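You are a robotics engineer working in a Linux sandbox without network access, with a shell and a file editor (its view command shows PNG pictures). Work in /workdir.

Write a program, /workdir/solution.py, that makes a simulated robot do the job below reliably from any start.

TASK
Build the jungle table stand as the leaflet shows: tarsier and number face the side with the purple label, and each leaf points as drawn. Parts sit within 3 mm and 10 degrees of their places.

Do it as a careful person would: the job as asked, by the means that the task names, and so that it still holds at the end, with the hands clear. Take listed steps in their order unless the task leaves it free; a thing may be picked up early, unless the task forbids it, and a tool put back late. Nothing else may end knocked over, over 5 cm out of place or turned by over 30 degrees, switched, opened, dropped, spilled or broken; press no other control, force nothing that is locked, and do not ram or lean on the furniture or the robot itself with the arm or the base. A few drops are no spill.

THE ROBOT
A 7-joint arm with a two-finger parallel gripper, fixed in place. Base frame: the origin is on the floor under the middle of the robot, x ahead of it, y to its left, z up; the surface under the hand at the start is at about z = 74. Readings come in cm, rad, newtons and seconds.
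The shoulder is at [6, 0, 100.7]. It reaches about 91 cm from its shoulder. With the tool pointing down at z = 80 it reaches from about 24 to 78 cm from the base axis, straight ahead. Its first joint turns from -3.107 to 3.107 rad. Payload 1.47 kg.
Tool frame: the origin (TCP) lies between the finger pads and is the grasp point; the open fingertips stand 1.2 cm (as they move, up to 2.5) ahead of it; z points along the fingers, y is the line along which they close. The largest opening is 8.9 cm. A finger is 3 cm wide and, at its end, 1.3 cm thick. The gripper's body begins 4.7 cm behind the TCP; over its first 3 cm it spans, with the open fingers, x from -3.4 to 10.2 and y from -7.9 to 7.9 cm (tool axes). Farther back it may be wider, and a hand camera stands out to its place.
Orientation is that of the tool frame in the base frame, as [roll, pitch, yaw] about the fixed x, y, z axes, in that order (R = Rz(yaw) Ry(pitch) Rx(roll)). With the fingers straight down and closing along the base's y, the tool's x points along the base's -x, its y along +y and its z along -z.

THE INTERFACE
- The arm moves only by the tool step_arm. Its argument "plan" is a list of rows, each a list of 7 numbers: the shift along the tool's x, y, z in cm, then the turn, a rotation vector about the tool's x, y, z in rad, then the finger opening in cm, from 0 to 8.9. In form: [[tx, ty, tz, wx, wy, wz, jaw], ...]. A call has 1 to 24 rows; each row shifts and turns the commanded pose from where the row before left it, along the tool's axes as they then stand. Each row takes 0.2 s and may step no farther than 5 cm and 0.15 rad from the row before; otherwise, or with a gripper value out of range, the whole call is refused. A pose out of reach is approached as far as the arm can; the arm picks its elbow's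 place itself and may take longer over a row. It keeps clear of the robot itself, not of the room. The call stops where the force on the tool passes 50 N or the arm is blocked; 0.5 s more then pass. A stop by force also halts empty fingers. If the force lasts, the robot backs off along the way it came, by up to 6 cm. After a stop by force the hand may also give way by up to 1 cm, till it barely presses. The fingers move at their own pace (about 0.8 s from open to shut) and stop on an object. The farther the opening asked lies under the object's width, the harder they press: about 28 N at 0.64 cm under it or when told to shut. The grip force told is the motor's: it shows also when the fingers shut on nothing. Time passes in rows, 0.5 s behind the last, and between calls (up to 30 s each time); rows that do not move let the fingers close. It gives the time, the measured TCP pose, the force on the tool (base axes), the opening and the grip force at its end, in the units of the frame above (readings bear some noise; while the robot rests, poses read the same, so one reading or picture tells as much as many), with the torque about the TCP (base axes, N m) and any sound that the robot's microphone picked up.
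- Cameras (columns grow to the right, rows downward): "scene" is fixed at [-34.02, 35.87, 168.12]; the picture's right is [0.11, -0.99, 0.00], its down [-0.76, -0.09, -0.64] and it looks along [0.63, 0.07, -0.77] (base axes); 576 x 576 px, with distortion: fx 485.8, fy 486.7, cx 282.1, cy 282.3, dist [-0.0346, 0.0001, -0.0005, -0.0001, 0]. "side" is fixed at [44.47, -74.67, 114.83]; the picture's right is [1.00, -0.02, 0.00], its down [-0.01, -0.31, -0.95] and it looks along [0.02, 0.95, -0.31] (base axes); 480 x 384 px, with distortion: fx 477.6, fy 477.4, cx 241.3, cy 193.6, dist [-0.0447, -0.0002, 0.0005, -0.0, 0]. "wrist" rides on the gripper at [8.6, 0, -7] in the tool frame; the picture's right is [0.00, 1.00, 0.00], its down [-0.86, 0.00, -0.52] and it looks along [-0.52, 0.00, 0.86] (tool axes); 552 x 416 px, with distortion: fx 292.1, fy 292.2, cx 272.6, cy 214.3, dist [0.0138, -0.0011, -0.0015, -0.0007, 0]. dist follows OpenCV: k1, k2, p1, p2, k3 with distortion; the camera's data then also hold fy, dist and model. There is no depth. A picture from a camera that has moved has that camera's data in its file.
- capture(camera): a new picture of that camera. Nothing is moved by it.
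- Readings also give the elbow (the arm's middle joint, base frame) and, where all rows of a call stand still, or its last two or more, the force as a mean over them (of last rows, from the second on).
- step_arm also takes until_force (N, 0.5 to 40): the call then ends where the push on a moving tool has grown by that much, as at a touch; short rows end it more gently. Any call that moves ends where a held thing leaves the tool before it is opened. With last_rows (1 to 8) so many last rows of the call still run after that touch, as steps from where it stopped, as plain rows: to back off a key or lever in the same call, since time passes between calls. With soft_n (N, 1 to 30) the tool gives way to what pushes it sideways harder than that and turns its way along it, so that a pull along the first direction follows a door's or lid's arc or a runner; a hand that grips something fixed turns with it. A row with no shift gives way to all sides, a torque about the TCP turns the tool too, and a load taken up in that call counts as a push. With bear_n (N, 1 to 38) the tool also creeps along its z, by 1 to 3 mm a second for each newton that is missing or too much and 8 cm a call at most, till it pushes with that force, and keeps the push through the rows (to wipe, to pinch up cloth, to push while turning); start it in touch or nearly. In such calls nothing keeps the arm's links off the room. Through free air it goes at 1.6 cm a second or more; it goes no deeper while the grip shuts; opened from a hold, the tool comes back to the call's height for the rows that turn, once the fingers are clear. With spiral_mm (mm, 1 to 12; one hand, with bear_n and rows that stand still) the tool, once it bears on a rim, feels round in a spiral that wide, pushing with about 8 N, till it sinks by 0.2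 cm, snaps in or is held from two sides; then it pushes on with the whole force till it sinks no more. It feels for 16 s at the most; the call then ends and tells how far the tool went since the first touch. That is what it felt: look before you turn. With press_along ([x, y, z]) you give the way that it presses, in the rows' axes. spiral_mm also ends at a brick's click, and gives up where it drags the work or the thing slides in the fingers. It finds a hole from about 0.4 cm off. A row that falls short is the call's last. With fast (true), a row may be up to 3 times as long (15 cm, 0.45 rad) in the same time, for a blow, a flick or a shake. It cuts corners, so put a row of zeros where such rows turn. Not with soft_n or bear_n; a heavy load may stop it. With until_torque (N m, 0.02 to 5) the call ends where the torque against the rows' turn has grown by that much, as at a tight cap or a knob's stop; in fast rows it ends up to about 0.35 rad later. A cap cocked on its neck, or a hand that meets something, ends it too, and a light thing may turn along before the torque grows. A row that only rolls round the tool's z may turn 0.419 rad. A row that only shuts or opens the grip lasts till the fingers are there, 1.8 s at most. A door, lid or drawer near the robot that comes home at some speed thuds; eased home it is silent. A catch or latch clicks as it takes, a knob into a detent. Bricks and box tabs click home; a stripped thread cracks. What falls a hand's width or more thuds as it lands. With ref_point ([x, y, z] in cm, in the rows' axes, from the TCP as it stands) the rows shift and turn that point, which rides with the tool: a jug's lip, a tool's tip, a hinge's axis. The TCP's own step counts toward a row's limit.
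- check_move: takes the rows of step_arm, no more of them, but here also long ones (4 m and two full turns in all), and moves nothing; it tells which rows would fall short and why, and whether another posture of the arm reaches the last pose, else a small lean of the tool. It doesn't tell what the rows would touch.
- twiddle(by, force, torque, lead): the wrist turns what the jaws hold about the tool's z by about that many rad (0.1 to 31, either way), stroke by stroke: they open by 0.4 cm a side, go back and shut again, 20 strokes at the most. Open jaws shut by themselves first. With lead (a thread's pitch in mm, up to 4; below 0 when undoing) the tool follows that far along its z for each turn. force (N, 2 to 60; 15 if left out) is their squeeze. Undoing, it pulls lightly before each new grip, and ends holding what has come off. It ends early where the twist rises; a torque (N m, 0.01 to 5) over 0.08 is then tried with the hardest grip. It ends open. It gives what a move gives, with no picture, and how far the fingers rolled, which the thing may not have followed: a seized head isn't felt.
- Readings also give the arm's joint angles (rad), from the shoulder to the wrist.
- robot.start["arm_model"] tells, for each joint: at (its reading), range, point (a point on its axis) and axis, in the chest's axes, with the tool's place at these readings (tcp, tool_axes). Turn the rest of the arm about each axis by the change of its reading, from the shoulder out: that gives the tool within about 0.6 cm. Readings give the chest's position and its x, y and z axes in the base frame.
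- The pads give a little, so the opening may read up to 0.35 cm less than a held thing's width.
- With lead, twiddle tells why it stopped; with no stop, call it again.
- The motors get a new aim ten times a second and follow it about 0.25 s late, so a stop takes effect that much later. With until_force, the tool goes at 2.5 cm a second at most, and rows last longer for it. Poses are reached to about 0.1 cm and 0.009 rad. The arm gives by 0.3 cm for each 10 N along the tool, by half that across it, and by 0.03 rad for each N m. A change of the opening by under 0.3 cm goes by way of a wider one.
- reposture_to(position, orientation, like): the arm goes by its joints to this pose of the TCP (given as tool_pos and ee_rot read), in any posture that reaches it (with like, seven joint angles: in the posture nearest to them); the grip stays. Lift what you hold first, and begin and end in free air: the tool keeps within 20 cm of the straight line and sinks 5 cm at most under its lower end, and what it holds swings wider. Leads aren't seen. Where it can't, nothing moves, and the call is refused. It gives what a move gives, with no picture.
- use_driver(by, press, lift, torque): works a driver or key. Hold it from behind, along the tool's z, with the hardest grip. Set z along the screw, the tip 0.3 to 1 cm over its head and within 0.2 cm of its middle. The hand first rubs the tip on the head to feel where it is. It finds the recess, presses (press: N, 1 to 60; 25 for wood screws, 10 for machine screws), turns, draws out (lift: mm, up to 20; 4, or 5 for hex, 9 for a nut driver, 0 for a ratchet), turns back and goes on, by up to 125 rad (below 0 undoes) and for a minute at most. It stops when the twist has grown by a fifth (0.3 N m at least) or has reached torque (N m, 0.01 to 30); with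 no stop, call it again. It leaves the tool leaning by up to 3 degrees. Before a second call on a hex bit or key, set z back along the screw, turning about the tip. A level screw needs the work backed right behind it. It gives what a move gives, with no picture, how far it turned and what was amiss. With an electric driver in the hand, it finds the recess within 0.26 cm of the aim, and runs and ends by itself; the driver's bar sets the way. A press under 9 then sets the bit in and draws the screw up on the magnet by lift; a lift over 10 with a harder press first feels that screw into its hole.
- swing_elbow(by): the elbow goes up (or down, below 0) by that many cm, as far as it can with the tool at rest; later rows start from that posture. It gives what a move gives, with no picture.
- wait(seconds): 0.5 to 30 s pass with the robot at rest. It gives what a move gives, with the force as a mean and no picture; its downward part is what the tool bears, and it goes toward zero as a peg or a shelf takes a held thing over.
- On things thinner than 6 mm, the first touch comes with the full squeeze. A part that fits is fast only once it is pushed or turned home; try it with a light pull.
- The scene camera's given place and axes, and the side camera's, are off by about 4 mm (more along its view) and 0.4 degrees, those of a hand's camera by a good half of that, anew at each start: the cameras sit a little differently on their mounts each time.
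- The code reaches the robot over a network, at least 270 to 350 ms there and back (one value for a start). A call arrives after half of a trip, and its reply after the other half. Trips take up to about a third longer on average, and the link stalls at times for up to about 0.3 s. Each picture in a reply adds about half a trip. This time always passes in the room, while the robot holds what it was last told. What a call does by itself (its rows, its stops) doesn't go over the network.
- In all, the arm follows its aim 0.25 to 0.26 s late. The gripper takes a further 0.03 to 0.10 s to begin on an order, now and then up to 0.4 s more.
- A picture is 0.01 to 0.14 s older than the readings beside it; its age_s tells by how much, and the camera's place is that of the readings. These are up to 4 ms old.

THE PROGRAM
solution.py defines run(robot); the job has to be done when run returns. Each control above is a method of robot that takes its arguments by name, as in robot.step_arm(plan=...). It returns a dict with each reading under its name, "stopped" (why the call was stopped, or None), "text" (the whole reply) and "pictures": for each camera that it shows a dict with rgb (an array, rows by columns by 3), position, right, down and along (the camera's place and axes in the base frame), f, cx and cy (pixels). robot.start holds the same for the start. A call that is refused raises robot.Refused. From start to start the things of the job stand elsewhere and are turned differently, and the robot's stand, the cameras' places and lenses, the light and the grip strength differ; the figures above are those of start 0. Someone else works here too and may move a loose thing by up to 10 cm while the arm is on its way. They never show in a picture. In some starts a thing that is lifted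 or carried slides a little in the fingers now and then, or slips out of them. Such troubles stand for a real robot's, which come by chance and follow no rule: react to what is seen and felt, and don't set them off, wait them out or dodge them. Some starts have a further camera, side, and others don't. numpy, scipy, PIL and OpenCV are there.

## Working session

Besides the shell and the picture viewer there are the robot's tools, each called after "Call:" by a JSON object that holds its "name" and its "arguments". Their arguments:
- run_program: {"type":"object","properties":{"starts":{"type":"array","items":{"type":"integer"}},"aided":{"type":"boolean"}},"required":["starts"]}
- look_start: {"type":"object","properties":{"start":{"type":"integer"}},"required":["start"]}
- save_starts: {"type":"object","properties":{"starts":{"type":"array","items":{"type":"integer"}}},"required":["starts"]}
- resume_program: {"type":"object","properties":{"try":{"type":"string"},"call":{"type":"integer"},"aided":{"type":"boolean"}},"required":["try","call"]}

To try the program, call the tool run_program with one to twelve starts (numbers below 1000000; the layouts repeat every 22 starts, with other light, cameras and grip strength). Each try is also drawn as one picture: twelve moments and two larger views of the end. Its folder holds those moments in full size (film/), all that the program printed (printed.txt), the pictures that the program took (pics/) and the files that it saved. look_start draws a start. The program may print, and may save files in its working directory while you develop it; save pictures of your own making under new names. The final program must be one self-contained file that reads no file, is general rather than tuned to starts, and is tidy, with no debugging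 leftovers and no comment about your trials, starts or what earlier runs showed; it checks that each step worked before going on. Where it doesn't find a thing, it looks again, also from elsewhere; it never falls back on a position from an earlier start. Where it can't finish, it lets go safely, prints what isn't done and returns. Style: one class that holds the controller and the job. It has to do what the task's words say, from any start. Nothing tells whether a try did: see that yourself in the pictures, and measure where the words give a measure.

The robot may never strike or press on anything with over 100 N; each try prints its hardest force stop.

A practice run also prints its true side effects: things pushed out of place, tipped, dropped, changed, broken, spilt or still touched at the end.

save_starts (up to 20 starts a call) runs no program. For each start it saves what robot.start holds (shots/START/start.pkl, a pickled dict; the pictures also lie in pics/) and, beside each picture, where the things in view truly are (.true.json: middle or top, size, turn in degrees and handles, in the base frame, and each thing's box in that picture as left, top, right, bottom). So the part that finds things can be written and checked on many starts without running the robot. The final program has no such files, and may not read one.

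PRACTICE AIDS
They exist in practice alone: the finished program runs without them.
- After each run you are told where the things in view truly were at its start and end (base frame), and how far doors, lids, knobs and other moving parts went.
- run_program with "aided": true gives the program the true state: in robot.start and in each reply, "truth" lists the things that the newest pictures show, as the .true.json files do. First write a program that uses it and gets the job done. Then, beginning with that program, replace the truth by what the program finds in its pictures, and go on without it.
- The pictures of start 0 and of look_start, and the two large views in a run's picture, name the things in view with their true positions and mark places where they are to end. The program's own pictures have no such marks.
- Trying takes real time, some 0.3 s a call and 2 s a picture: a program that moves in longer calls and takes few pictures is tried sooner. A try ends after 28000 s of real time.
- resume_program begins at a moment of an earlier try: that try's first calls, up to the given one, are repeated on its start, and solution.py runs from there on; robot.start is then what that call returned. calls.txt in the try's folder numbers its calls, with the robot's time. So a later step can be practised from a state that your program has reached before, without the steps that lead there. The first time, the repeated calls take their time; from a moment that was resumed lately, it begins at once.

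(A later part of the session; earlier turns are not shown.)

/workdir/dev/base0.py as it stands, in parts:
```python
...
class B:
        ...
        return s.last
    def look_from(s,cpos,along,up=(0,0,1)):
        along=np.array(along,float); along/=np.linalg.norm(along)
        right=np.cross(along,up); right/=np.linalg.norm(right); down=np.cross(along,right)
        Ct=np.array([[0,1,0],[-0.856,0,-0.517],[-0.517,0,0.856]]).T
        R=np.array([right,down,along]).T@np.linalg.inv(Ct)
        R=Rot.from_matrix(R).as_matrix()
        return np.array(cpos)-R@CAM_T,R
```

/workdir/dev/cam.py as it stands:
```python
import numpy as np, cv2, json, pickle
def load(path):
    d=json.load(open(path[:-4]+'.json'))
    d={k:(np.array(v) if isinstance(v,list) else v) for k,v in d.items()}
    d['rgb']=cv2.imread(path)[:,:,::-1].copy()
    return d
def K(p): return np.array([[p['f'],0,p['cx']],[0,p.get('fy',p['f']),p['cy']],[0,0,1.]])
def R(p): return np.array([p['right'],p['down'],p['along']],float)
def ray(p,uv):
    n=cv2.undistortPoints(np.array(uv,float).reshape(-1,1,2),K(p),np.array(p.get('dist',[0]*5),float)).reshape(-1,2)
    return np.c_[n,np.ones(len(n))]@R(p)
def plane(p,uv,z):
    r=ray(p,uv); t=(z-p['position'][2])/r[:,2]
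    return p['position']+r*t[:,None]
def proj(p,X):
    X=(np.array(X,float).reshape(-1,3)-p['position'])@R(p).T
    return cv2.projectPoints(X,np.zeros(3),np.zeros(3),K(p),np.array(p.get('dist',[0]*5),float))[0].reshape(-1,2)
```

Call:
{"name": "run_program", "arguments": {"starts": [1], "aided": true}}

```text
start 1: the program ran to its end; ended at 27 s after 27 calls; force stops 0; side effects: none; picture: runs/004_start1/film.png
truly, at the start (base frame, cm): marble plinth middle [40.6, -4.5, 75.8], turned -3.0 degrees; bamboo cane middle [60.5, 37.4, 77.9], turned -93.0 degrees; bamboo cane middle [65.1, -5.9, 77.9], turned 87.0 degrees; bamboo cane middle [54.8, 39.5, 77.9], turned 5.0 degrees; bamboo cane middle [52.2, -20.0, 77.9], turned 137.0 degrees; bamboo cane middle [49.8, -15.0, 77.9], turned -68.0 degrees; bamboo leaf middle [51.2, 24.2, 76.0], turned -117.0 degrees; bamboo leaf middle [42.0, 24.7, 75.9], turned -90.0 degrees; bamboo leaf middle [34.0, 24.7, 75.9], turned -90.0 degrees; leaf crown middle [48.5, 9.0, 77.6], turned -154.0 degrees; number sign middle [69.4, -24.9, 77.8], turned -32.0 degrees; tree stump middle [51.1, -35.0, 76.4], turned 159.0 degrees; tarsier body middle [69.5, -48.0, 76.8], turned -87.0 degrees; tarsier head middle [59.4, -18.6, 76.4], turned -14.0 degrees; tarsier ear middle [71.2, -13.8, 75.5], turned -116.0 degrees; tarsier ear middle [45.6, -19.5, 75.5], turned -5.0 degrees
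truly, at the end (base frame, cm): marble plinth middle [40.6, -4.5, 75.8], turned -3.0 degrees; bamboo cane middle [60.5, 37.4, 77.9], turned -93.0 degrees; bamboo cane middle [65.1, -5.9, 77.9], turned 87.0 degrees; bamboo cane middle [54.8, 39.5, 77.9], turned 5.0 degrees; bamboo cane middle [52.2, -20.0, 77.9], turned 137.0 degrees; bamboo cane middle [49.8, -15.0, 77.9], turned -68.0 degrees; bamboo leaf middle [51.2, 24.2, 76.0], turned -117.0 degrees; bamboo leaf middle [42.0, 24.7, 75.9], turned -90.0 degrees; bamboo leaf middle [34.0, 24.7, 75.9], turned -90.0 degrees; leaf crown middle [48.5, 9.0, 77.6], turned -154.0 degrees; number sign middle [69.4, -24.9, 77.8], turned -32.0 degrees; tree stump middle [51.1, -35.0, 76.4], turned 159.0 degrees; tarsier body middle [69.5, -48.0, 76.8], turned -87.0 degrees; tarsier head middle [59.4, -18.6, 76.4], turned -14.0 degrees; tarsier ear middle [71.2, -13.8, 75.5], turned -116.0 degrees; tarsier ear middle [45.6, -19.5, 75.5], turned -5.0 degrees
[0.99330082 0.11555727 0.        ] [-0.87703257 -0.10203102  0.46947156]
go [ 35. -10. 108.] err [-0.04  0.05 -0.03] [-0.006 -0.     0.   ] []
clock: 1.8
tool_pos: [34.96, -9.95, 107.97]
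ee_rot: [-3.136, 0.0, -3.141]
ft_force: [0.0, -0.3, 0.3]
wrist_torque: [-0.02, 0.02, 0.01]
finger_gap: 8.85
finger_force: 0.1
joint angles: [-0.791, -0.628, 0.325, 2.241, 0.185, 1.503, 2.604]
elbow: [-2.29, 10.33, 127.16]
joints allow a turn about the tool's z of: [1.745, -6.283]
chest position: [-0.01, -0.0, 100.71]
chest axes: [[1.0, 0.0, 0.0], [0.0, 1.0, 0.0], [0.0, 0.0, 1.0]]
go [50.21 19.93 95.11] err [ -8.25 -16.18   6.92] [-1.197 -0.072  1.139] []
taken
go [70.8  35.91 92.32] err [-28.83 -32.16   9.71] [-1.199 -0.071  1.14 ] []
go [71.84 26.97 92.32] err [-29.87 -23.22   9.71] [-1.199 -0.071  1.14 ] []
go [72.88 18.03 92.32] err [-30.91 -14.28   9.71] [-1.199 -0.071  1.14 ] []
go [73.92  9.09 92.32] err [-31.82  -5.43   9.55] [-1.19  -0.068  1.143] []
go [70.19  8.66 85.25] err [-28.1   -4.98  16.41] [-1.19  -0.068  1.143] []
go [69.15 17.6  85.25] err [-27.06 -13.93  16.41] [-1.19  -0.068  1.143] []
go [68.11 26.54 85.25] err [-26.02 -22.87  16.41] [-1.19  -0.068  1.143] []
go [67.07 35.48 85.25] err [-24.98 -31.81  16.41] [-1.19  -0.068  1.143] []
go [63.83 35.1  80.81] err [-21.74 -31.43  20.85] [-0.988 -0.268  1.305] []
go [64.87 26.16 80.81] err [-22.78 -22.49  20.85] [-0.988 -0.268  1.305] []
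go [65.91 17.22 80.81] err [-23.82 -13.55  20.85] [-0.988 -0.268  1.305] []
go [66.95  8.28 80.81] err [-24.86  -4.61  20.85] [-0.988 -0.268  1.305] []
```

```bash
cd /workdir; sed -i 's/up=(0,0,1)/up=(0,0,-1)/' dev/base0.py solution.py; ls runs/004_start1 runs/004_start1/pics | head -20; cat runs/004_start1/calls.txt | cut -c1-200 | head -8
```

```text
runs/004_start1:
calls.txt
film
film.png
pics
printed.txt
solution.py

runs/004_start1/pics:
000_scene.json
000_scene.png
000_side.json
000_side.png
000_wrist.json
000_wrist.png
004_wrist.json
004_wrist.png
006_wrist.json
006_wrist.png
008_wrist.json
1 1.8 s step_arm
2 5.7 s step_arm
3 6.1 s capture
4 8.2 s step_arm
5 8.6 s capture
6 9.9 s step_arm
7 10.2 s capture
8 11.6 s step_arm
```

Call:
{"name": "run_program", "arguments": {"starts": [1], "aided": true}}

```text
start 1: the program ran to its end; ended at 32 s after 27 calls; force stops 0; side effects: none; picture: runs/005_start1/film.png
truly, at the start (base frame, cm): marble plinth middle [40.6, -4.5, 75.8], turned -3.0 degrees; bamboo cane middle [60.5, 37.4, 77.9], turned -93.0 degrees; bamboo cane middle [65.1, -5.9, 77.9], turned 87.0 degrees; bamboo cane middle [54.8, 39.5, 77.9], turned 5.0 degrees; bamboo cane middle [52.2, -20.0, 77.9], turned 137.0 degrees; bamboo cane middle [49.8, -15.0, 77.9], turned -68.0 degrees; bamboo leaf middle [51.2, 24.2, 76.0], turned -117.0 degrees; bamboo leaf middle [42.0, 24.7, 75.9], turned -90.0 degrees; bamboo leaf middle [34.0, 24.7, 75.9], turned -90.0 degrees; leaf crown middle [48.5, 9.0, 77.6], turned -154.0 degrees; number sign middle [69.4, -24.9, 77.8], turned -32.0 degrees; tree stump middle [51.1, -35.0, 76.4], turned 159.0 degrees; tarsier body middle [69.5, -48.0, 76.8], turned -87.0 degrees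; tarsier head middle [59.4, -18.6, 76.4], turned -14.0 degrees; tarsier ear middle [71.2, -13.8, 75.5], turned -116.0 degrees; tarsier ear middle [45.6, -19.5, 75.5], turned -5.0 degrees
truly, at the end (base frame, cm): marble plinth middle [40.6, -4.5, 75.8], turned -3.0 degrees; bamboo cane middle [60.5, 37.4, 77.9], turned -93.0 degrees; bamboo cane middle [65.1, -5.9, 77.9], turned 87.0 degrees; bamboo cane middle [54.8, 39.5, 77.9], turned 5.0 degrees; bamboo cane middle [52.2, -20.0, 77.9], turned 137.0 degrees; bamboo cane middle [49.8, -15.0, 77.9], turned -68.0 degrees; bamboo leaf middle [51.2, 24.2, 76.0], turned -117.0 degrees; bamboo leaf middle [42.0, 24.7, 75.9], turned -90.0 degrees; bamboo leaf middle [34.0, 24.7, 75.9], turned -90.0 degrees; leaf crown middle [48.5, 9.0, 77.6], turned -154.0 degrees; number sign middle [69.4, -24.9, 77.8], turned -32.0 degrees; tree stump middle [51.1, -35.0, 76.4], turned 159.0 degrees; tarsier body middle [69.5, -48.0, 76.8], turned -87.0 degrees; tarsier head middle [59.4, -18.6, 76.4], turned -14.0 degrees; tarsier ear middle [71.2, -13.8, 75.5], turned -116.0 degrees; tarsier ear middle [45.6, -19.5, 75.5], turned -5.0 degrees
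[0.99330082 0.11555727 0.        ] [-0.87703257 -0.10203102  0.46947156]
go [ 35. -10. 108.] err [-0.06 -0.02  0.01] [-0.004 -0.     0.   ] []
clock: 1.8
tool_pos: [34.94, -10.02, 108.01]
ee_rot: [-3.138, 0.0, -3.141]
ft_force: [0.1, -0.4, 0.2]
wrist_torque: [-0.01, 0.03, 0.01]
finger_gap: 8.85
finger_force: 0.1
joint angles: [-0.792, -0.627, 0.323, 2.239, 0.183, 1.503, 2.602]
elbow: [-2.29, 10.23, 127.26]
joints allow a turn about the tool's z of: [1.745, -6.283]
chest position: [-0.01, -0.0, 100.71]
chest axes: [[1.0, 0.0, 0.0], [0.0, 1.0, 0.0], [0.0, 0.0, 1.0]]
go [ 53.7   20.33 101.72] err [0.09 0.05 0.08] [ 0.004  0.007 -0.003] []
taken
go [74.29 36.32 98.93] err [-1.14 -0.92  0.41] [-0.003 -0.008 -0.002] []
go [75.33 27.38 98.93] err [-0.08  0.22  0.  ] [ 0.005 -0.002  0.003] []
go [76.37 18.44 98.93] err [-0.02  0.01 -0.12] [-0.004  0.004  0.005] []
go [77.41  9.5  98.93] err [ 0.05 -0.17 -0.01] [ 0.001 -0.002 -0.002] []
go [73.68  9.07 91.86] err [-0.02  0.01 -0.01] [ 0.002 -0.002 -0.001] []
go [72.64 18.01 91.86] err [ 0.02 -0.13 -0.01] [-0.001 -0.002 -0.005] []
go [71.6  26.95 91.86] err [-0.07  0.02  0.03] [-0.005  0.004 -0.   ] []
go [70.56 35.89 91.86] err [-0.13  0.08 -0.03] [-0.    -0.002 -0.   ] []
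go [69.06 35.71 86.13] err [0.21 0.1  1.02] [ 0.009 -0.047  0.009] []
go [70.1  26.77 86.13] err [ 0.02  0.08 -0.08] [ 0.002 -0.002 -0.002] []
go [71.14 17.83 86.13] err [ 0.02 -0.12  0.03] [ 0.002 -0.001  0.   ] []
go [72.18  8.89 86.13] err [ 0.05  0.06 -0.01] [-0.002  0.003  0.   ] []
```

```bash
cd /workdir; python3 -c "
import cv2, numpy as np, glob
fs=sorted(glob.glob('runs/005_start1/pics/0*_wrist.png'))[1:]
print(fs)
im=cv2.imread(fs[0])[::-1,::-1]
cv2.imwrite('v/a.png',cv2.resize(im,None,fx=2,fy=2,interpolation=cv2.INTER_CUBIC))
"
```

```text
['runs/005_start1/pics/003_wrist.png', 'runs/005_start1/pics/006_wrist.png', 'runs/005_start1/pics/008_wrist.png', 'runs/005_start1/pics/010_wrist.png', 'runs/005_start1/pics/013_wrist.png', 'runs/005_start1/pics/015_wrist.png', 'runs/005_start1/pics/017_wrist.png', 'runs/005_start1/pics/020_wrist.png', 'runs/005_start1/pics/022_wrist.png', 'runs/005_start1/pics/024_wrist.png', 'runs/005_start1/pics/027_wrist.png', 'runs/005_start1/pics/029_wrist.png', 'runs/005_start1/pics/031_wrist.png']
```

View /workdir/v/a.png

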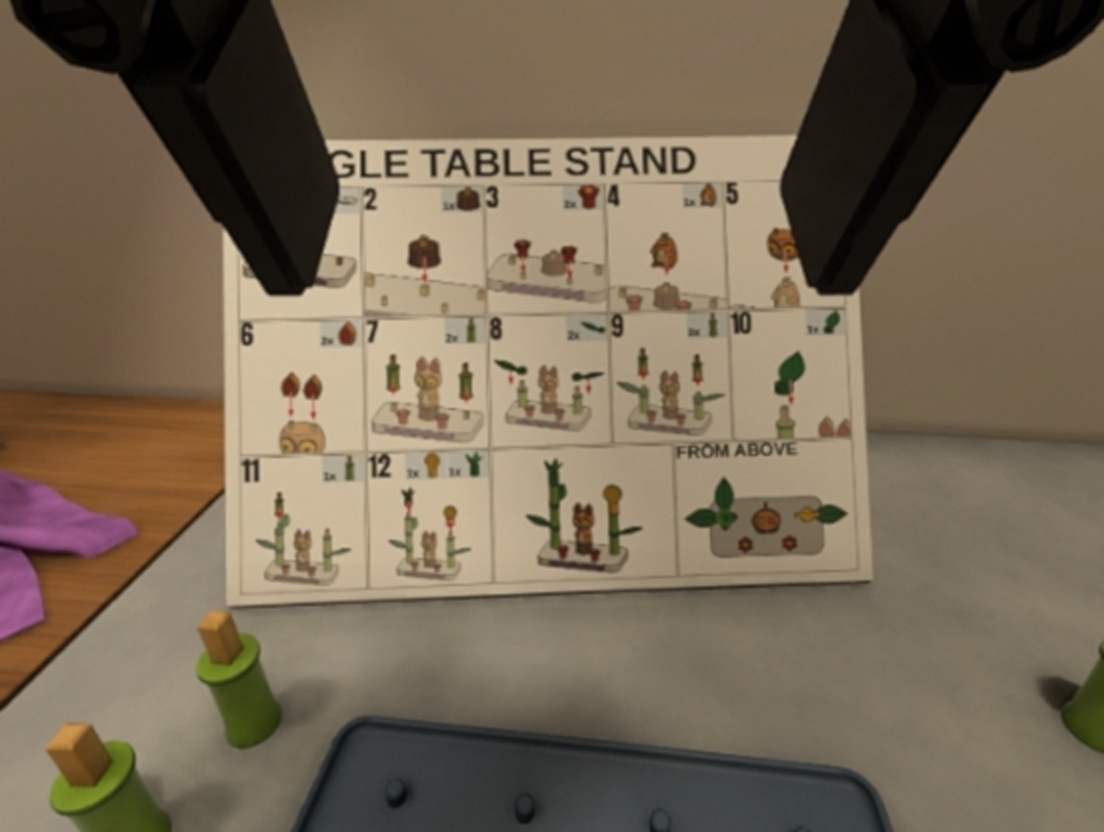

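```bash
cd /workdir; python3 -c "
import cv2, numpy as np, glob
fs=sorted(glob.glob('runs/005_start1/pics/0*_wrist.png'))[2:]
ims=[cv2.imread(f)[::-1,::-1][90:330,130:430] for f in fs]
ims=[cv2.resize(i,None,fx=1.5,fy=1.5,interpolation=cv2.INTER_CUBIC) for i in ims]
cv2.imwrite('v/a.jpg',np.vstack([np.hstack(ims[:4]),np.hstack(ims[4:8][::-1]),np.hstack(ims[8:])]),[1,92])
im=cv2.imread(fs[-1])[::-1,::-1]; im2=cv2.imread(fs[-2])[::-1,::-1]
cv2.imwrite('v/b.jpg',cv2.resize(im[120:330,40:420],None,fx=4,fy=4,interpolation=cv2.INTER_CUBIC))
"
```

```text
(no output)
```

View /workdir/v/a.jpg

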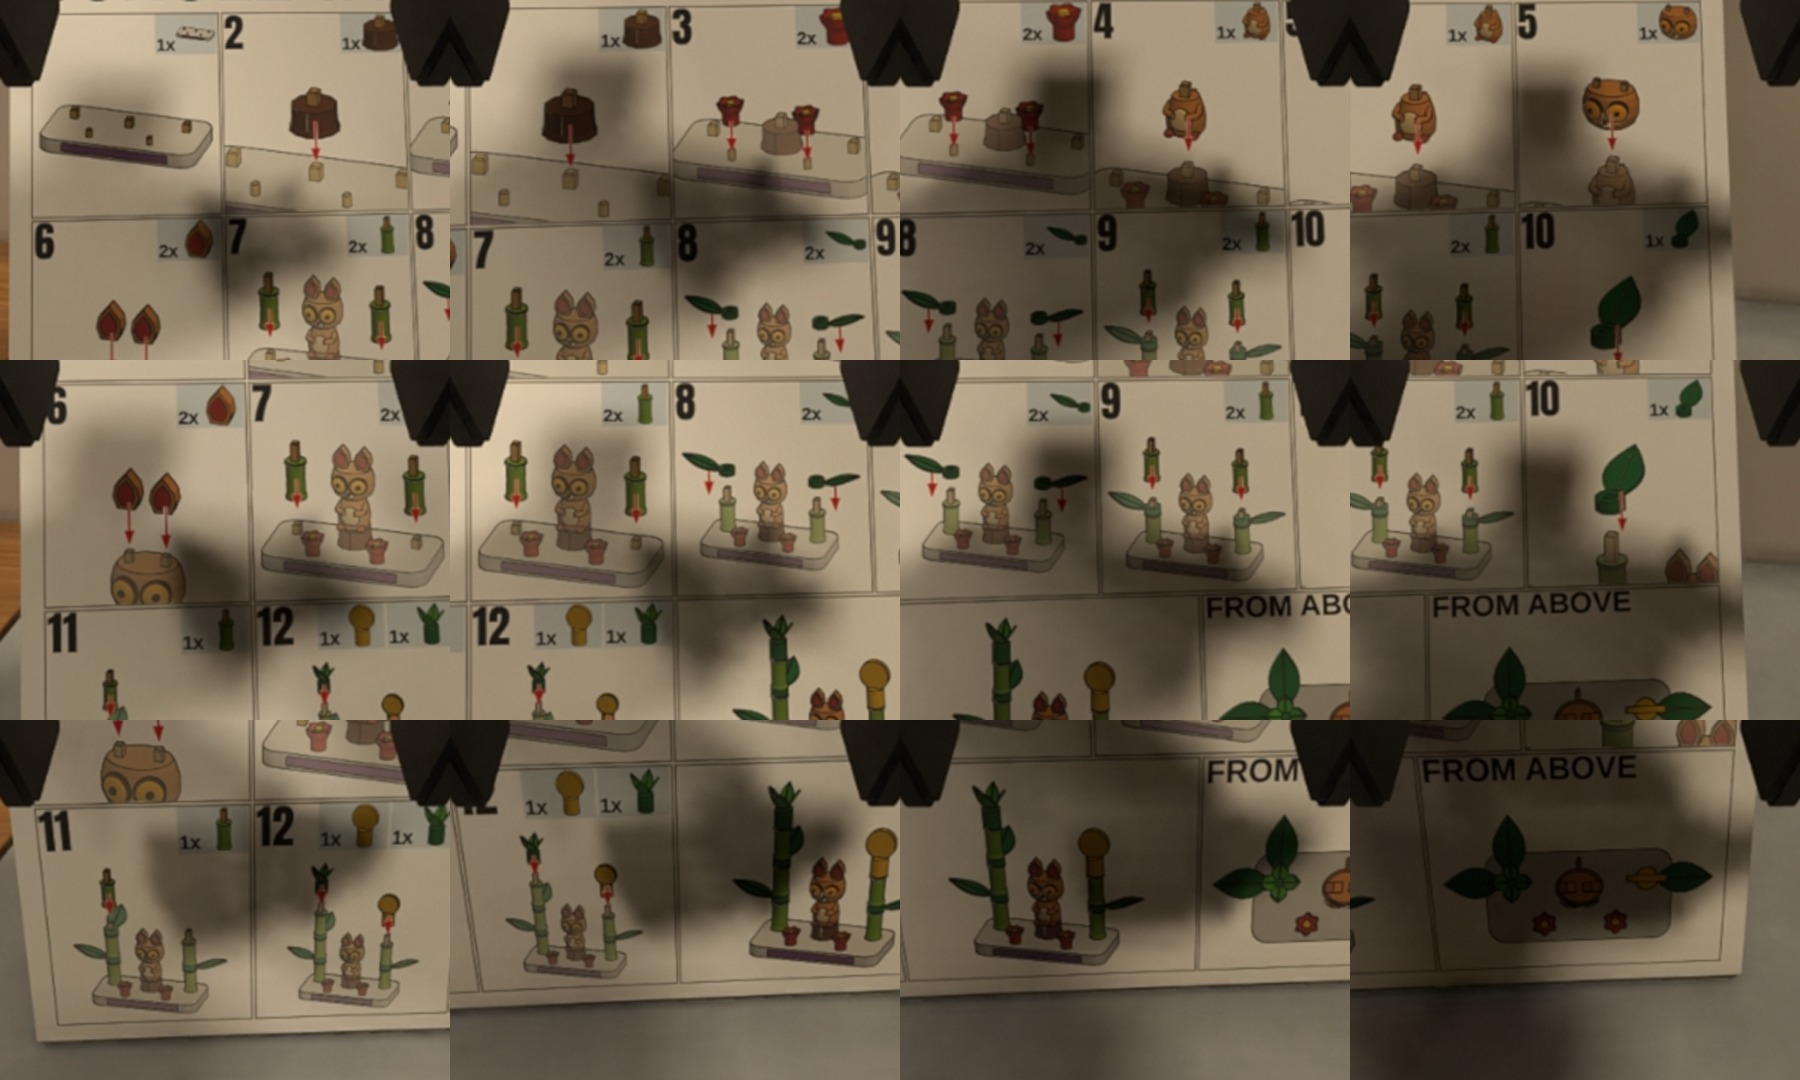

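View /workdir/v/b.jpg

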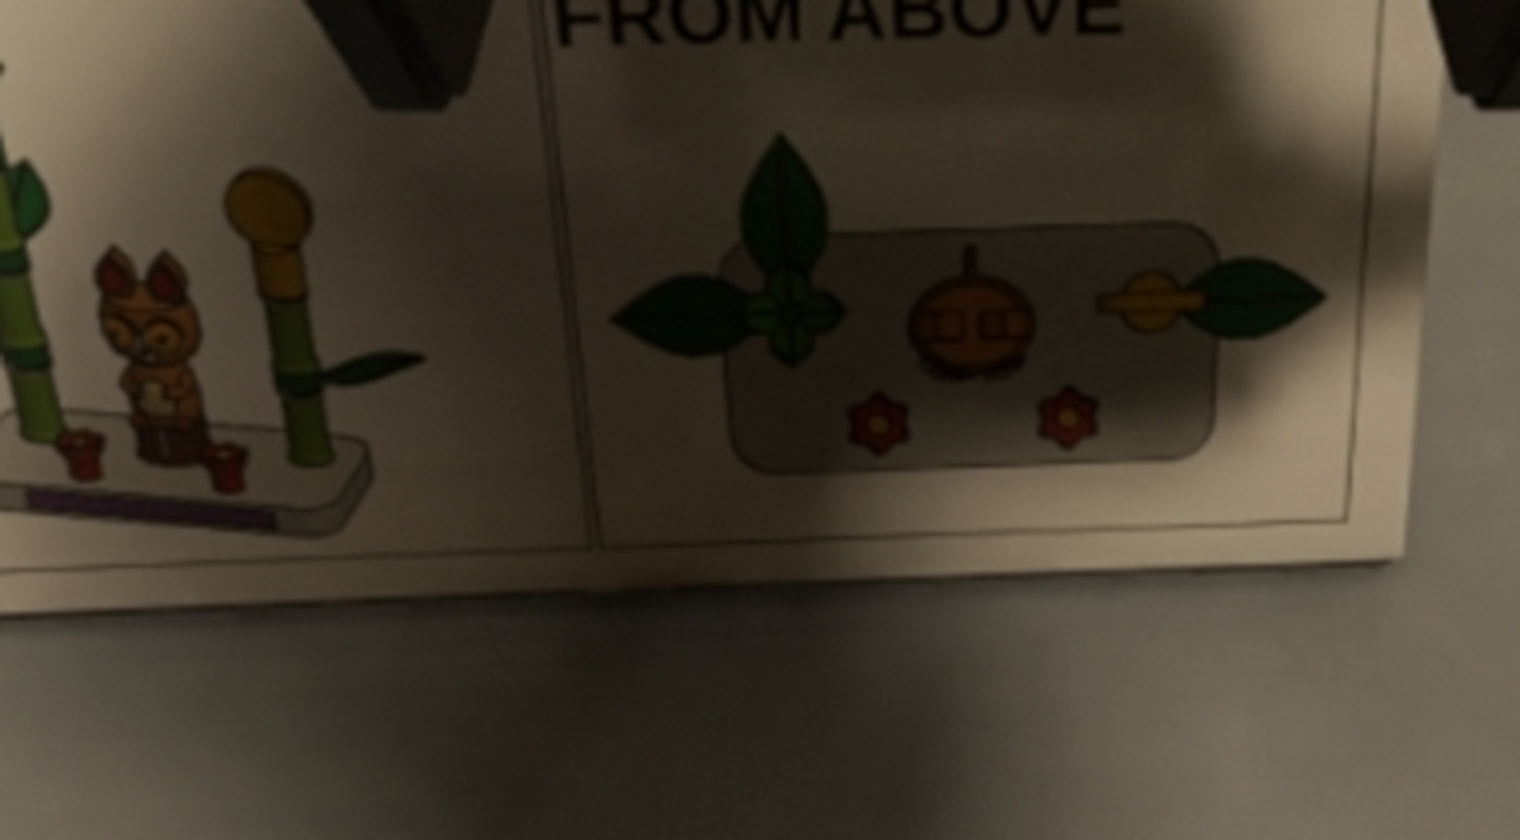

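```bash
cd /workdir
python3 -c "
import json,pickle,glob,numpy as np
for i in range(22):
    T={}
    for j in (i,i+22):
      for f in glob.glob(f'shots/{j}/pics/*.true.json'):
        for t in json.load(open(f))['things']: T[(t['name'],*np.round(t['centre'],0))]=t
    T=list(T.values())
    far=[(t['name'].split()[-1],int(np.hypot(t['centre'][0]-6,t['centre'][1]))) for t in T if np.hypot(t['centre'][0]-6,t['centre'][1])>70]
    near=[(t['name'].split()[-1],int(np.hypot(t['centre'][0]-6,t['centre'][1]))) for t in T if np.hypot(t['centre'][0]-6,t['centre'][1])<30]
    C=np.array([t['centre'][:2] for t in T]); D=np.linalg.norm(C[:,None]-C[None],axis=2)+99*np.eye(len(C))
    a,b=np.unravel_index(D.argmin(),D.shape)
    print(i,len(T),far,near,'min %.1f'%D.min(),T[a]['name'][-4:],T[b]['name'][-4:], sorted(set(round(t['foot_top_z'][0],1) for t in T if t['tilt']==0)))
names=set()
for f in glob.glob('shots/*/pics/*.true.json'):
    for t in json.load(open(f))['things']: names.add((t['name'],tuple(t['size'])))
print(names)
"
```

```text
0 16 [('cane', 77), ('leaf', 73), ('ear', 74)] [] min 6.0 head  ear [74.0, 74.5]
1 16 [('body', 79)] [] min 5.5 cane cane [74.0, 74.5]
2 16 [('leaf', 76), ('head', 70), ('ear', 77)] [('ear', 28)] min 5.6 cane cane [74.0, 74.5]
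3 16 [('cane', 73)] [] min 6.4 cane leaf [74.0, 74.5]
4 16 [('cane', 74)] [('cane', 25), ('crown', 27), ('body', 29)] min 6.0 cane cane [74.0, 74.5]
5 16 [('leaf', 74), ('body', 77)] [] min 7.7 cane  ear [74.0, 74.5]
6 16 [('leaf', 71), ('sign', 76), ('stump', 72), ('head', 78), ('ear', 75)] [] min 7.4 cane cane [74.0, 74.5]
7 16 [('head', 76)] [] min 5.2 cane  ear [74.0, 74.5]
8 16 [('cane', 80), ('sign', 76)] [('cane', 28)] min 7.9 leaf leaf [74.0, 74.5]
9 16 [('cane', 82), ('cane', 70), ('leaf', 71), ('body', 80), ('head', 83), ('ear', 71)] [] min 5.5 cane  ear [74.0, 74.5]
10 16 [] [] min 5.2 cane leaf [74.0, 74.5]
11 16 [('cane', 80), ('head', 70)] [] min 6.9 cane rown [74.0, 74.5]
12 16 [('cane', 72), ('sign', 83), ('stump', 74)] [] min 6.4 cane leaf [74.0, 74.5]
13 16 [('leaf', 76), ('head', 72), ('ear', 73)] [] min 5.7 cane cane [74.0, 74.5]
14 16 [('ear', 76)] [('crown', 29), ('body', 25), ('ear', 29)] min 7.3 cane cane [74.0, 74.5]
15 16 [('body', 71)] [('leaf', 29)] min 5.4 cane cane [74.0, 74.5]
16 16 [('head', 72)] [] min 6.6 cane leaf [74.0, 74.5]
17 16 [('cane', 70), ('ear', 73)] [('cane', 29)] min 5.7 cane leaf [74.0, 74.5]
18 16 [('cane', 72), ('stump', 86), ('head', 71)] [] min 7.0 cane cane [74.0, 74.5]
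19 16 [('cane', 77), ('cane', 73), ('cane', 72), ('ear', 85)] [] min 6.7 cane leaf [74.0, 74.5]
20 16 [('cane', 75), ('leaf', 75), ('ear', 77)] [] min 7.5 cane tump [74.0, 74.5]
21 16 [('plinth', 71), ('sign', 85), ('head', 71)] [('cane', 27), ('leaf', 24), ('leaf', 26)] min 8.4 leaf rown [74.0, 74.5]
{('tarsier ear', (2.1, 1.3, 3.0)), ('tarsier head', (5.6, 5.0, 4.9)), ('bamboo cane', (2.7, 2.7, 7.8)), ('marble plinth', (22.0, 11.0, 3.6)), ('tarsier body', (4.5, 6.2, 5.6)), ('number sign', (4.8, 2.7, 7.7)), ('bamboo leaf', (9.3, 3.7, 2.8)), ('tree stump', (4.6, 4.6, 3.8)), ('leaf crown', (5.0, 5.0, 6.2))}
```

```bash
cd /workdir; python3 -c "
import cv2, numpy as np
ims=[cv2.resize(cv2.imread(f'shots/{i}/pics/000_scene.png'),(500,500),interpolation=cv2.INTER_AREA)[40:460] for i in range(4,22)]
cv2.imwrite('v/a.jpg',np.vstack([np.hstack(ims[k:k+3]) for k in (0,3,6)]),[1,92])
cv2.imwrite('v/b.jpg',np.vstack([np.hstack(ims[k:k+3]) for k in (9,12,15)]),[1,92])
"
```

```text
(no output)
```

View /workdir/v/a.jpg

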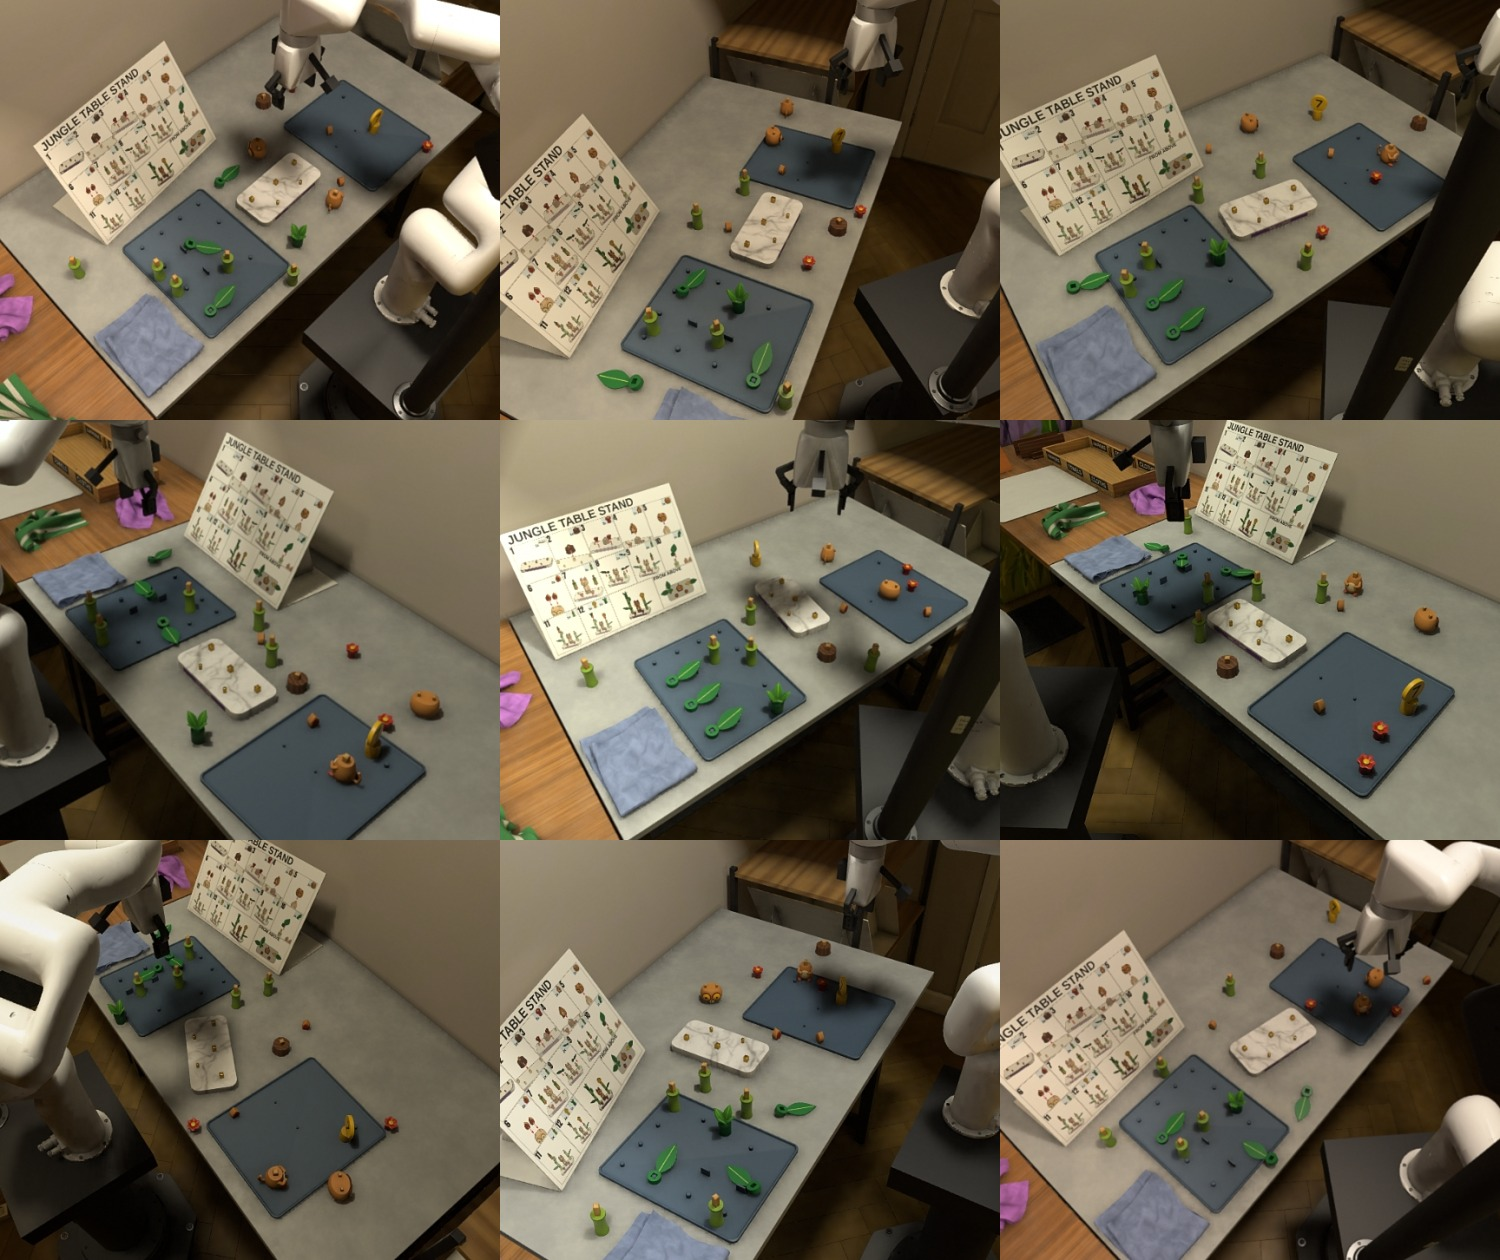

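View /workdir/v/b.jpg

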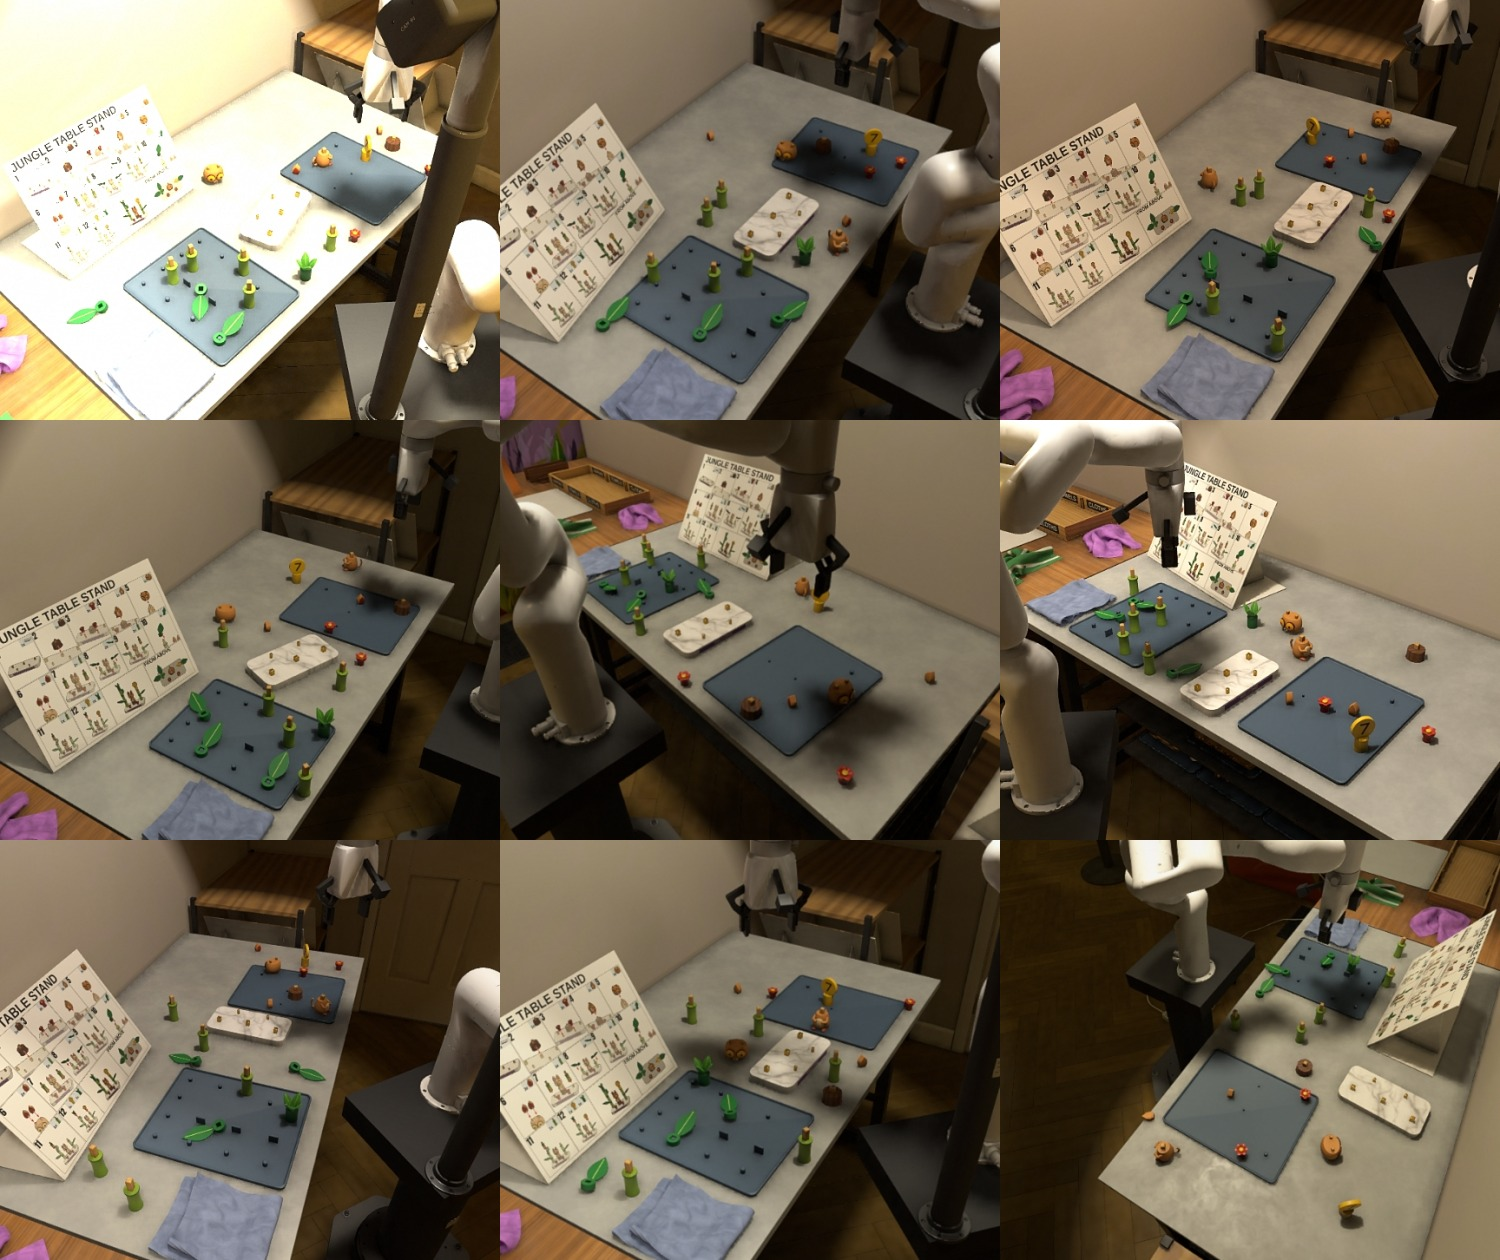

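```bash
cd /workdir; cat > dev/base1.py <<'E'
import numpy as np, cv2, pickle, time, json
from scipy.spatial.transform import Rotation as Rot
def rz(a): return Rot.from_euler('z',a).as_matrix()
def wrap(a): return (a+np.pi)%(2*np.pi)-np.pi
DOWN=np.diag([1.,-1.,-1.])
CAM_T=np.array([8.6,0,-7.]); CAM_AX=np.array([-0.517,0,0.856])
SH=np.array([6.,0,100.7])
def azim(p): return np.arctan2(p[1],p[0]-6)
def toolR(psi,lean=(0,0,0)): return Rot.from_rotvec(lean).as_matrix()@rz(psi)@DOWN
def split(R):
    z=R[:,2]; ax=np.cross([0,0,-1.],z); s=np.linalg.norm(ax)
    lean=ax/max(s,1e-12)*np.arctan2(s,-z[2])
    R0=Rot.from_rotvec(-lean).as_matrix()@R
    return np.arctan2(R0[1,0],R0[0,0]),lean
class B:
    def __init__(s,robot):
        s.r=robot; s.last=robot.start; s.jaw=8.9; s.log=[]
    def pose(s):
        return np.array(s.last['tool_pos'],float), Rot.from_euler('xyz',s.last['ee_rot']).as_matrix()
    def path(s,poses,jaw):
        rows=[]
        for (p0,R0),(p1,R1) in zip(poses,poses[1:]):
            rows.append([float(x) for x in (*(R0.T@(p1-p0)),*Rot.from_matrix(R0.T@R1).as_rotvec(),jaw)])
        return rows
    def go(s,p,R=None,jaw=None,step=4.5,quiet=False,**kw):
        p0,R0=s.pose(); p=np.array(p,float)
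        if R is None: R=R0
        if jaw is not None: s.jaw=jaw
        a0,l0=split(R0); a1,l1=split(R)
        q7=s.last['joint angles'][6]
        rel0=-q7+wrap(a0-azim(p0)+q7); rel1=wrap(a1-azim(p))
        d=rel1-rel0+azim(p)-azim(p0)
        n=max(1,int(np.ceil(max(np.linalg.norm(p-p0)/step,(abs(d)+np.linalg.norm(l1-l0))/0.14))))
        poses=[(p0+(p-p0)*k/n,toolR(a0+d*k/n,l0+(l1-l0)*k/n)) for k in range(n+1)]
        rows=s.path(poses,s.jaw)
        for i in range(0,len(rows),24):
            s.last=s.r.step_arm(plan=rows[i:i+24],**kw)
            if s.last['stopped']: print('stopped',s.last['stopped']); break
        p2,R2=s.pose()
        if not quiet: print('go',p.round(1),'err',(p2-p).round(2),Rot.from_matrix(R2@R.T).as_rotvec().round(3),np.round(s.last['joint angles'],1))
        return s.last
    def snap(s,tag,cam='wrist'):
        r=s.r.capture(camera=cam); pic=r['pictures'][cam]
        s.log.append(dict(tag=tag,pic=pic,tool_pos=s.last['tool_pos'],ee_rot=s.last['ee_rot'],gap=s.last['finger_gap'],truth=r.get('truth'),keys=list(r)))
        return pic
    def save(s): pickle.dump(s.log,open('log.pkl','wb'))
    def view(s,target,psi,tilt,dist):
        R=rz(psi)@DOWN@Rot.from_euler('y',-tilt).as_matrix()
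        c=np.array(target)-R@CAM_AX*dist
        return c-R@CAM_T,R
E
cat dev/base1.py > solution.py; cat >> solution.py <<'E'
def run(robot):
    b=B(robot)
    T=robot.start['truth']; print(type(T))
    if isinstance(T,dict): T=T['things']
    pl=[(t['name'],t['centre']) for t in T]
    pick=[('plinth',[40.6,-4.5,76.4],22),('cane',[49.8,-15,78],15),('leaf',[42,26,75.9],16),('crown',[48.5,9,77.6],16),('stump',[51.1,-35,76.4],16),('head',[59.4,-18.6,76.4],17),('ear',[45.6,-19.5,75.5],17),('flower',[44.3,-24.6,75.5],17)]
    b.go([35,-10,105],toolR(0))
    for name,c,d in pick:
        for k,rel in enumerate(np.radians([-160,-90,-30,30,90,160])):
            p,R=b.view(c,azim(c)+rel,0,d)
            if k==0:
                p0,_=b.pose(); b.go([p0[0],p0[1],96],quiet=True); b.go([p[0],p[1],96],R,quiet=True)
            p[2]=max(p[2],85.5)
            b.go(p,R,quiet=k not in(0,5)); b.snap(name)
    print(b.log[0]['keys'])
    b.save()
E
python3 -c "
import sys; sys.path.insert(0,'dev')
from cam import *
p=load('shots/1/pics/000_scene.png')
print(plane(p,[[419,321],[(1371-768)*.75,270*.75]],75.5))"
```

```text
[[ 36.96049262 -19.9762981   75.5       ]
 [ 61.83784134 -60.12850014  75.5       ]]
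```

```bash
cd /workdir; sed -i 's/\[44.3,-24.6,75.5\]/[37,-20,75.5]/' solution.py
```

```text
(no output)
```

Call:
{"name": "run_program", "arguments": {"starts": [1], "aided": true}}

```text
start 1: the program ran to its end; ended at 239 s after 120 calls; force stops 0; side effects: none; picture: runs/006_start1/film.png
truly, at the start (base frame, cm): marble plinth middle [40.6, -4.5, 75.8], turned -3.0 degrees; bamboo cane middle [60.5, 37.4, 77.9], turned -93.0 degrees; bamboo cane middle [65.1, -5.9, 77.9], turned 87.0 degrees; bamboo cane middle [54.8, 39.5, 77.9], turned 5.0 degrees; bamboo cane middle [52.2, -20.0, 77.9], turned 137.0 degrees; bamboo cane middle [49.8, -15.0, 77.9], turned -68.0 degrees; bamboo leaf middle [51.2, 24.2, 76.0], turned -117.0 degrees; bamboo leaf middle [42.0, 24.7, 75.9], turned -90.0 degrees; bamboo leaf middle [34.0, 24.7, 75.9], turned -90.0 degrees; leaf crown middle [48.5, 9.0, 77.6], turned -154.0 degrees; number sign middle [69.4, -24.9, 77.8], turned -32.0 degrees; tree stump middle [51.1, -35.0, 76.4], turned 159.0 degrees; tarsier body middle [69.5, -48.0, 76.8], turned -87.0 degrees; tarsier head middle [59.4, -18.6, 76.4], turned -14.0 degrees; tarsier ear middle [71.2, -13.8, 75.5], turned -116.0 degrees; tarsier ear middle [45.6, -19.5, 75.5], turned -5.0 degrees
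truly, at the end (base frame, cm): marble plinth middle [40.6, -4.5, 75.8], turned -3.0 degrees; bamboo cane middle [60.5, 37.4, 77.9], turned -93.0 degrees; bamboo cane middle [65.1, -5.9, 77.9], turned 87.0 degrees; bamboo cane middle [54.8, 39.5, 77.9], turned 5.0 degrees; bamboo cane middle [52.2, -20.0, 77.9], turned 137.0 degrees; bamboo cane middle [49.8, -15.0, 77.9], turned -68.0 degrees; bamboo leaf middle [51.2, 24.2, 76.0], turned -117.0 degrees; bamboo leaf middle [42.0, 24.7, 75.9], turned -90.0 degrees; bamboo leaf middle [34.0, 24.7, 75.9], turned -90.0 degrees; leaf crown middle [48.5, 9.0, 77.6], turned -154.0 degrees; number sign middle [69.4, -24.9, 77.8], turned -32.0 degrees; tree stump middle [51.1, -35.0, 76.4], turned 159.0 degrees; tarsier body middle [69.5, -48.0, 76.8], turned -87.0 degrees; tarsier head middle [59.4, -18.6, 76.4], turned -14.0 degrees; tarsier ear middle [71.2, -13.8, 75.5], turned -116.0 degrees; tarsier ear middle [45.6, -19.5, 75.5], turned -5.0 degrees
<class 'list'>
go [ 35. -10. 105.] err [ 0.02  0.   -0.1 ] [-0.004  0.     0.   ] [-0.1 -0.6 -0.2  2.3 -0.1  1.4 -0.2]
go [37.9 -5.1 88.2] err [0.02 0.16 0.11] [ 0.005  0.004 -0.003] [-0.7 -0.4  0.5  2.7  0.3  0.9  2.6]
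go [38.1 -3.2 88.2] err [-0.04 -0.01  0.02] [ 0.003 -0.004  0.004] [ 0.1 -0.4 -0.2  2.7 -0.1  0.8 -2.7]
go [ 50.6 -15.   85.5] err [ 0.04 -0.01  0.08] [-0.006  0.007  0.003] [-0.6  0.2  0.3  2.2 -0.1  0.8  2.9]
go [ 50.5 -15.5  85.5] err [0.04 0.07 0.03] [-0.002 -0.001  0.007] [-1.1  0.2  0.8  2.2 -0.2  0.8 -2.7]
go [42.2 26.3 85.5] err [-0.13  0.04 -0.04] [-0.002  0.001 -0.003] [-1.2 -1.2  1.4  2.2  1.2  1.5  2. ]
go [42.3 26.1 85.5] err [ 0.   -0.11 -0.05] [ 0.003  0.003 -0.008] [-1.3 -0.2  1.9  2.3  0.3  0.8 -3. ]
go [48.8  9.2 85.5] err [-0.09  0.04  0.02] [ 0.001  0.001 -0.001] [-2.1 -0.1  2.3  2.3  0.1  0.8  2.7]
go [48.8  9.  85.5] err [ 0.05 -0.05 -0.02] [-0.004  0.     0.005] [-2.3 -0.1  2.5  2.3  0.1  0.8 -2.8]
go [ 51.4 -35.1  85.5] err [-0.    0.   -0.02] [ 0.003 -0.003  0.002] [-2.9 -0.8  2.   1.7  0.8  1.1  2.3]
go [ 51.3 -35.3  85.5] err [-0.02  0.12  0.02] [-0.006  0.004 -0.109] [-3.  -0.7  2.2  1.7  0.6  1.1 -3.1]
go [ 59.2 -18.6  85.5] err [ 0.05 -0.02  0.03] [0.004 0.002 0.004] [-2.5 -1.3  1.6  1.7  1.3  1.5  2.1]
go [ 59.3 -18.5  85.5] err [ 0.04  0.   -0.11] [-0.003 -0.006 -0.001] [-2.8 -0.5  2.4  1.8  0.4  1.  -3.1]
go [ 45.4 -19.5  85.5] err [ 0.09 -0.04 -0.08] [-0.     0.002  0.004] [-2.2 -1.1  1.5  2.2  1.2  1.4  2. ]
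go [ 45.5 -19.4  85.5] err [ 0.01 -0.02 -0.04] [-0.001  0.001  0.004] [-2.4 -0.2  2.   2.3  0.2  0.8 -3. ]
go [ 36.8 -20.   85.5] err [-0.16  0.04 -0.05] [0.004 0.002 0.002] [-2.9  0.2  2.3  2.6 -0.3  0.8  3. ]
go [ 36.9 -19.8  85.5] err [ 0.07  0.03 -0.03] [-0.001  0.001 -0.003] [-2.2  1.2  1.8  2.5 -1.1  1.4 -1.9]
['stopped', 'text', 'taken', 'truth', 'pictures']
```

```bash
cd /workdir; ls runs/006_start1; cat > dev/sheet.py <<'E'
import sys,pickle,cv2,numpy as np
def sheet(ims,cols,path,scale=1):
    ims=[cv2.resize(i,None,fx=scale,fy=scale,interpolation=cv2.INTER_CUBIC) for i in ims]
    h=max(i.shape[0] for i in ims); w=max(i.shape[1] for i in ims)
    ims=[np.pad(i,((0,h-i.shape[0]),(0,w-i.shape[1]),(0,0))) for i in ims]
    while len(ims)%cols: ims.append(ims[0]*0)
    cv2.imwrite(path,np.vstack([np.hstack(ims[k:k+cols]) for k in range(0,len(ims),cols)])[:,:,::-1],[1,90])
def gain(im,g=1.5): return np.clip(im*float(g),0,255).astype(np.uint8)
E
python3 -c "
import sys; sys.path.insert(0,'dev')
from sheet import *
L=pickle.load(open('runs/006_start1/log.pkl','rb'))
ims=[gain(l['pic']['rgb'][::-1,::-1][112:292,190:370],1.4) for l in L]
sheet(ims[6:30],6,'v/a.jpg',1.6)
sheet([i[30:150,30:150] for i in ims[30:]],6,'v/b.jpg',2.4)
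sheet([gain(l['pic']['rgb'][::-1,::-1],1.2) for l in L[:6:3]],2,'v/c.jpg',1.4)
"
```

```text
calls.txt
film
film.png
log.pkl
pics
printed.txt
solution.py
```

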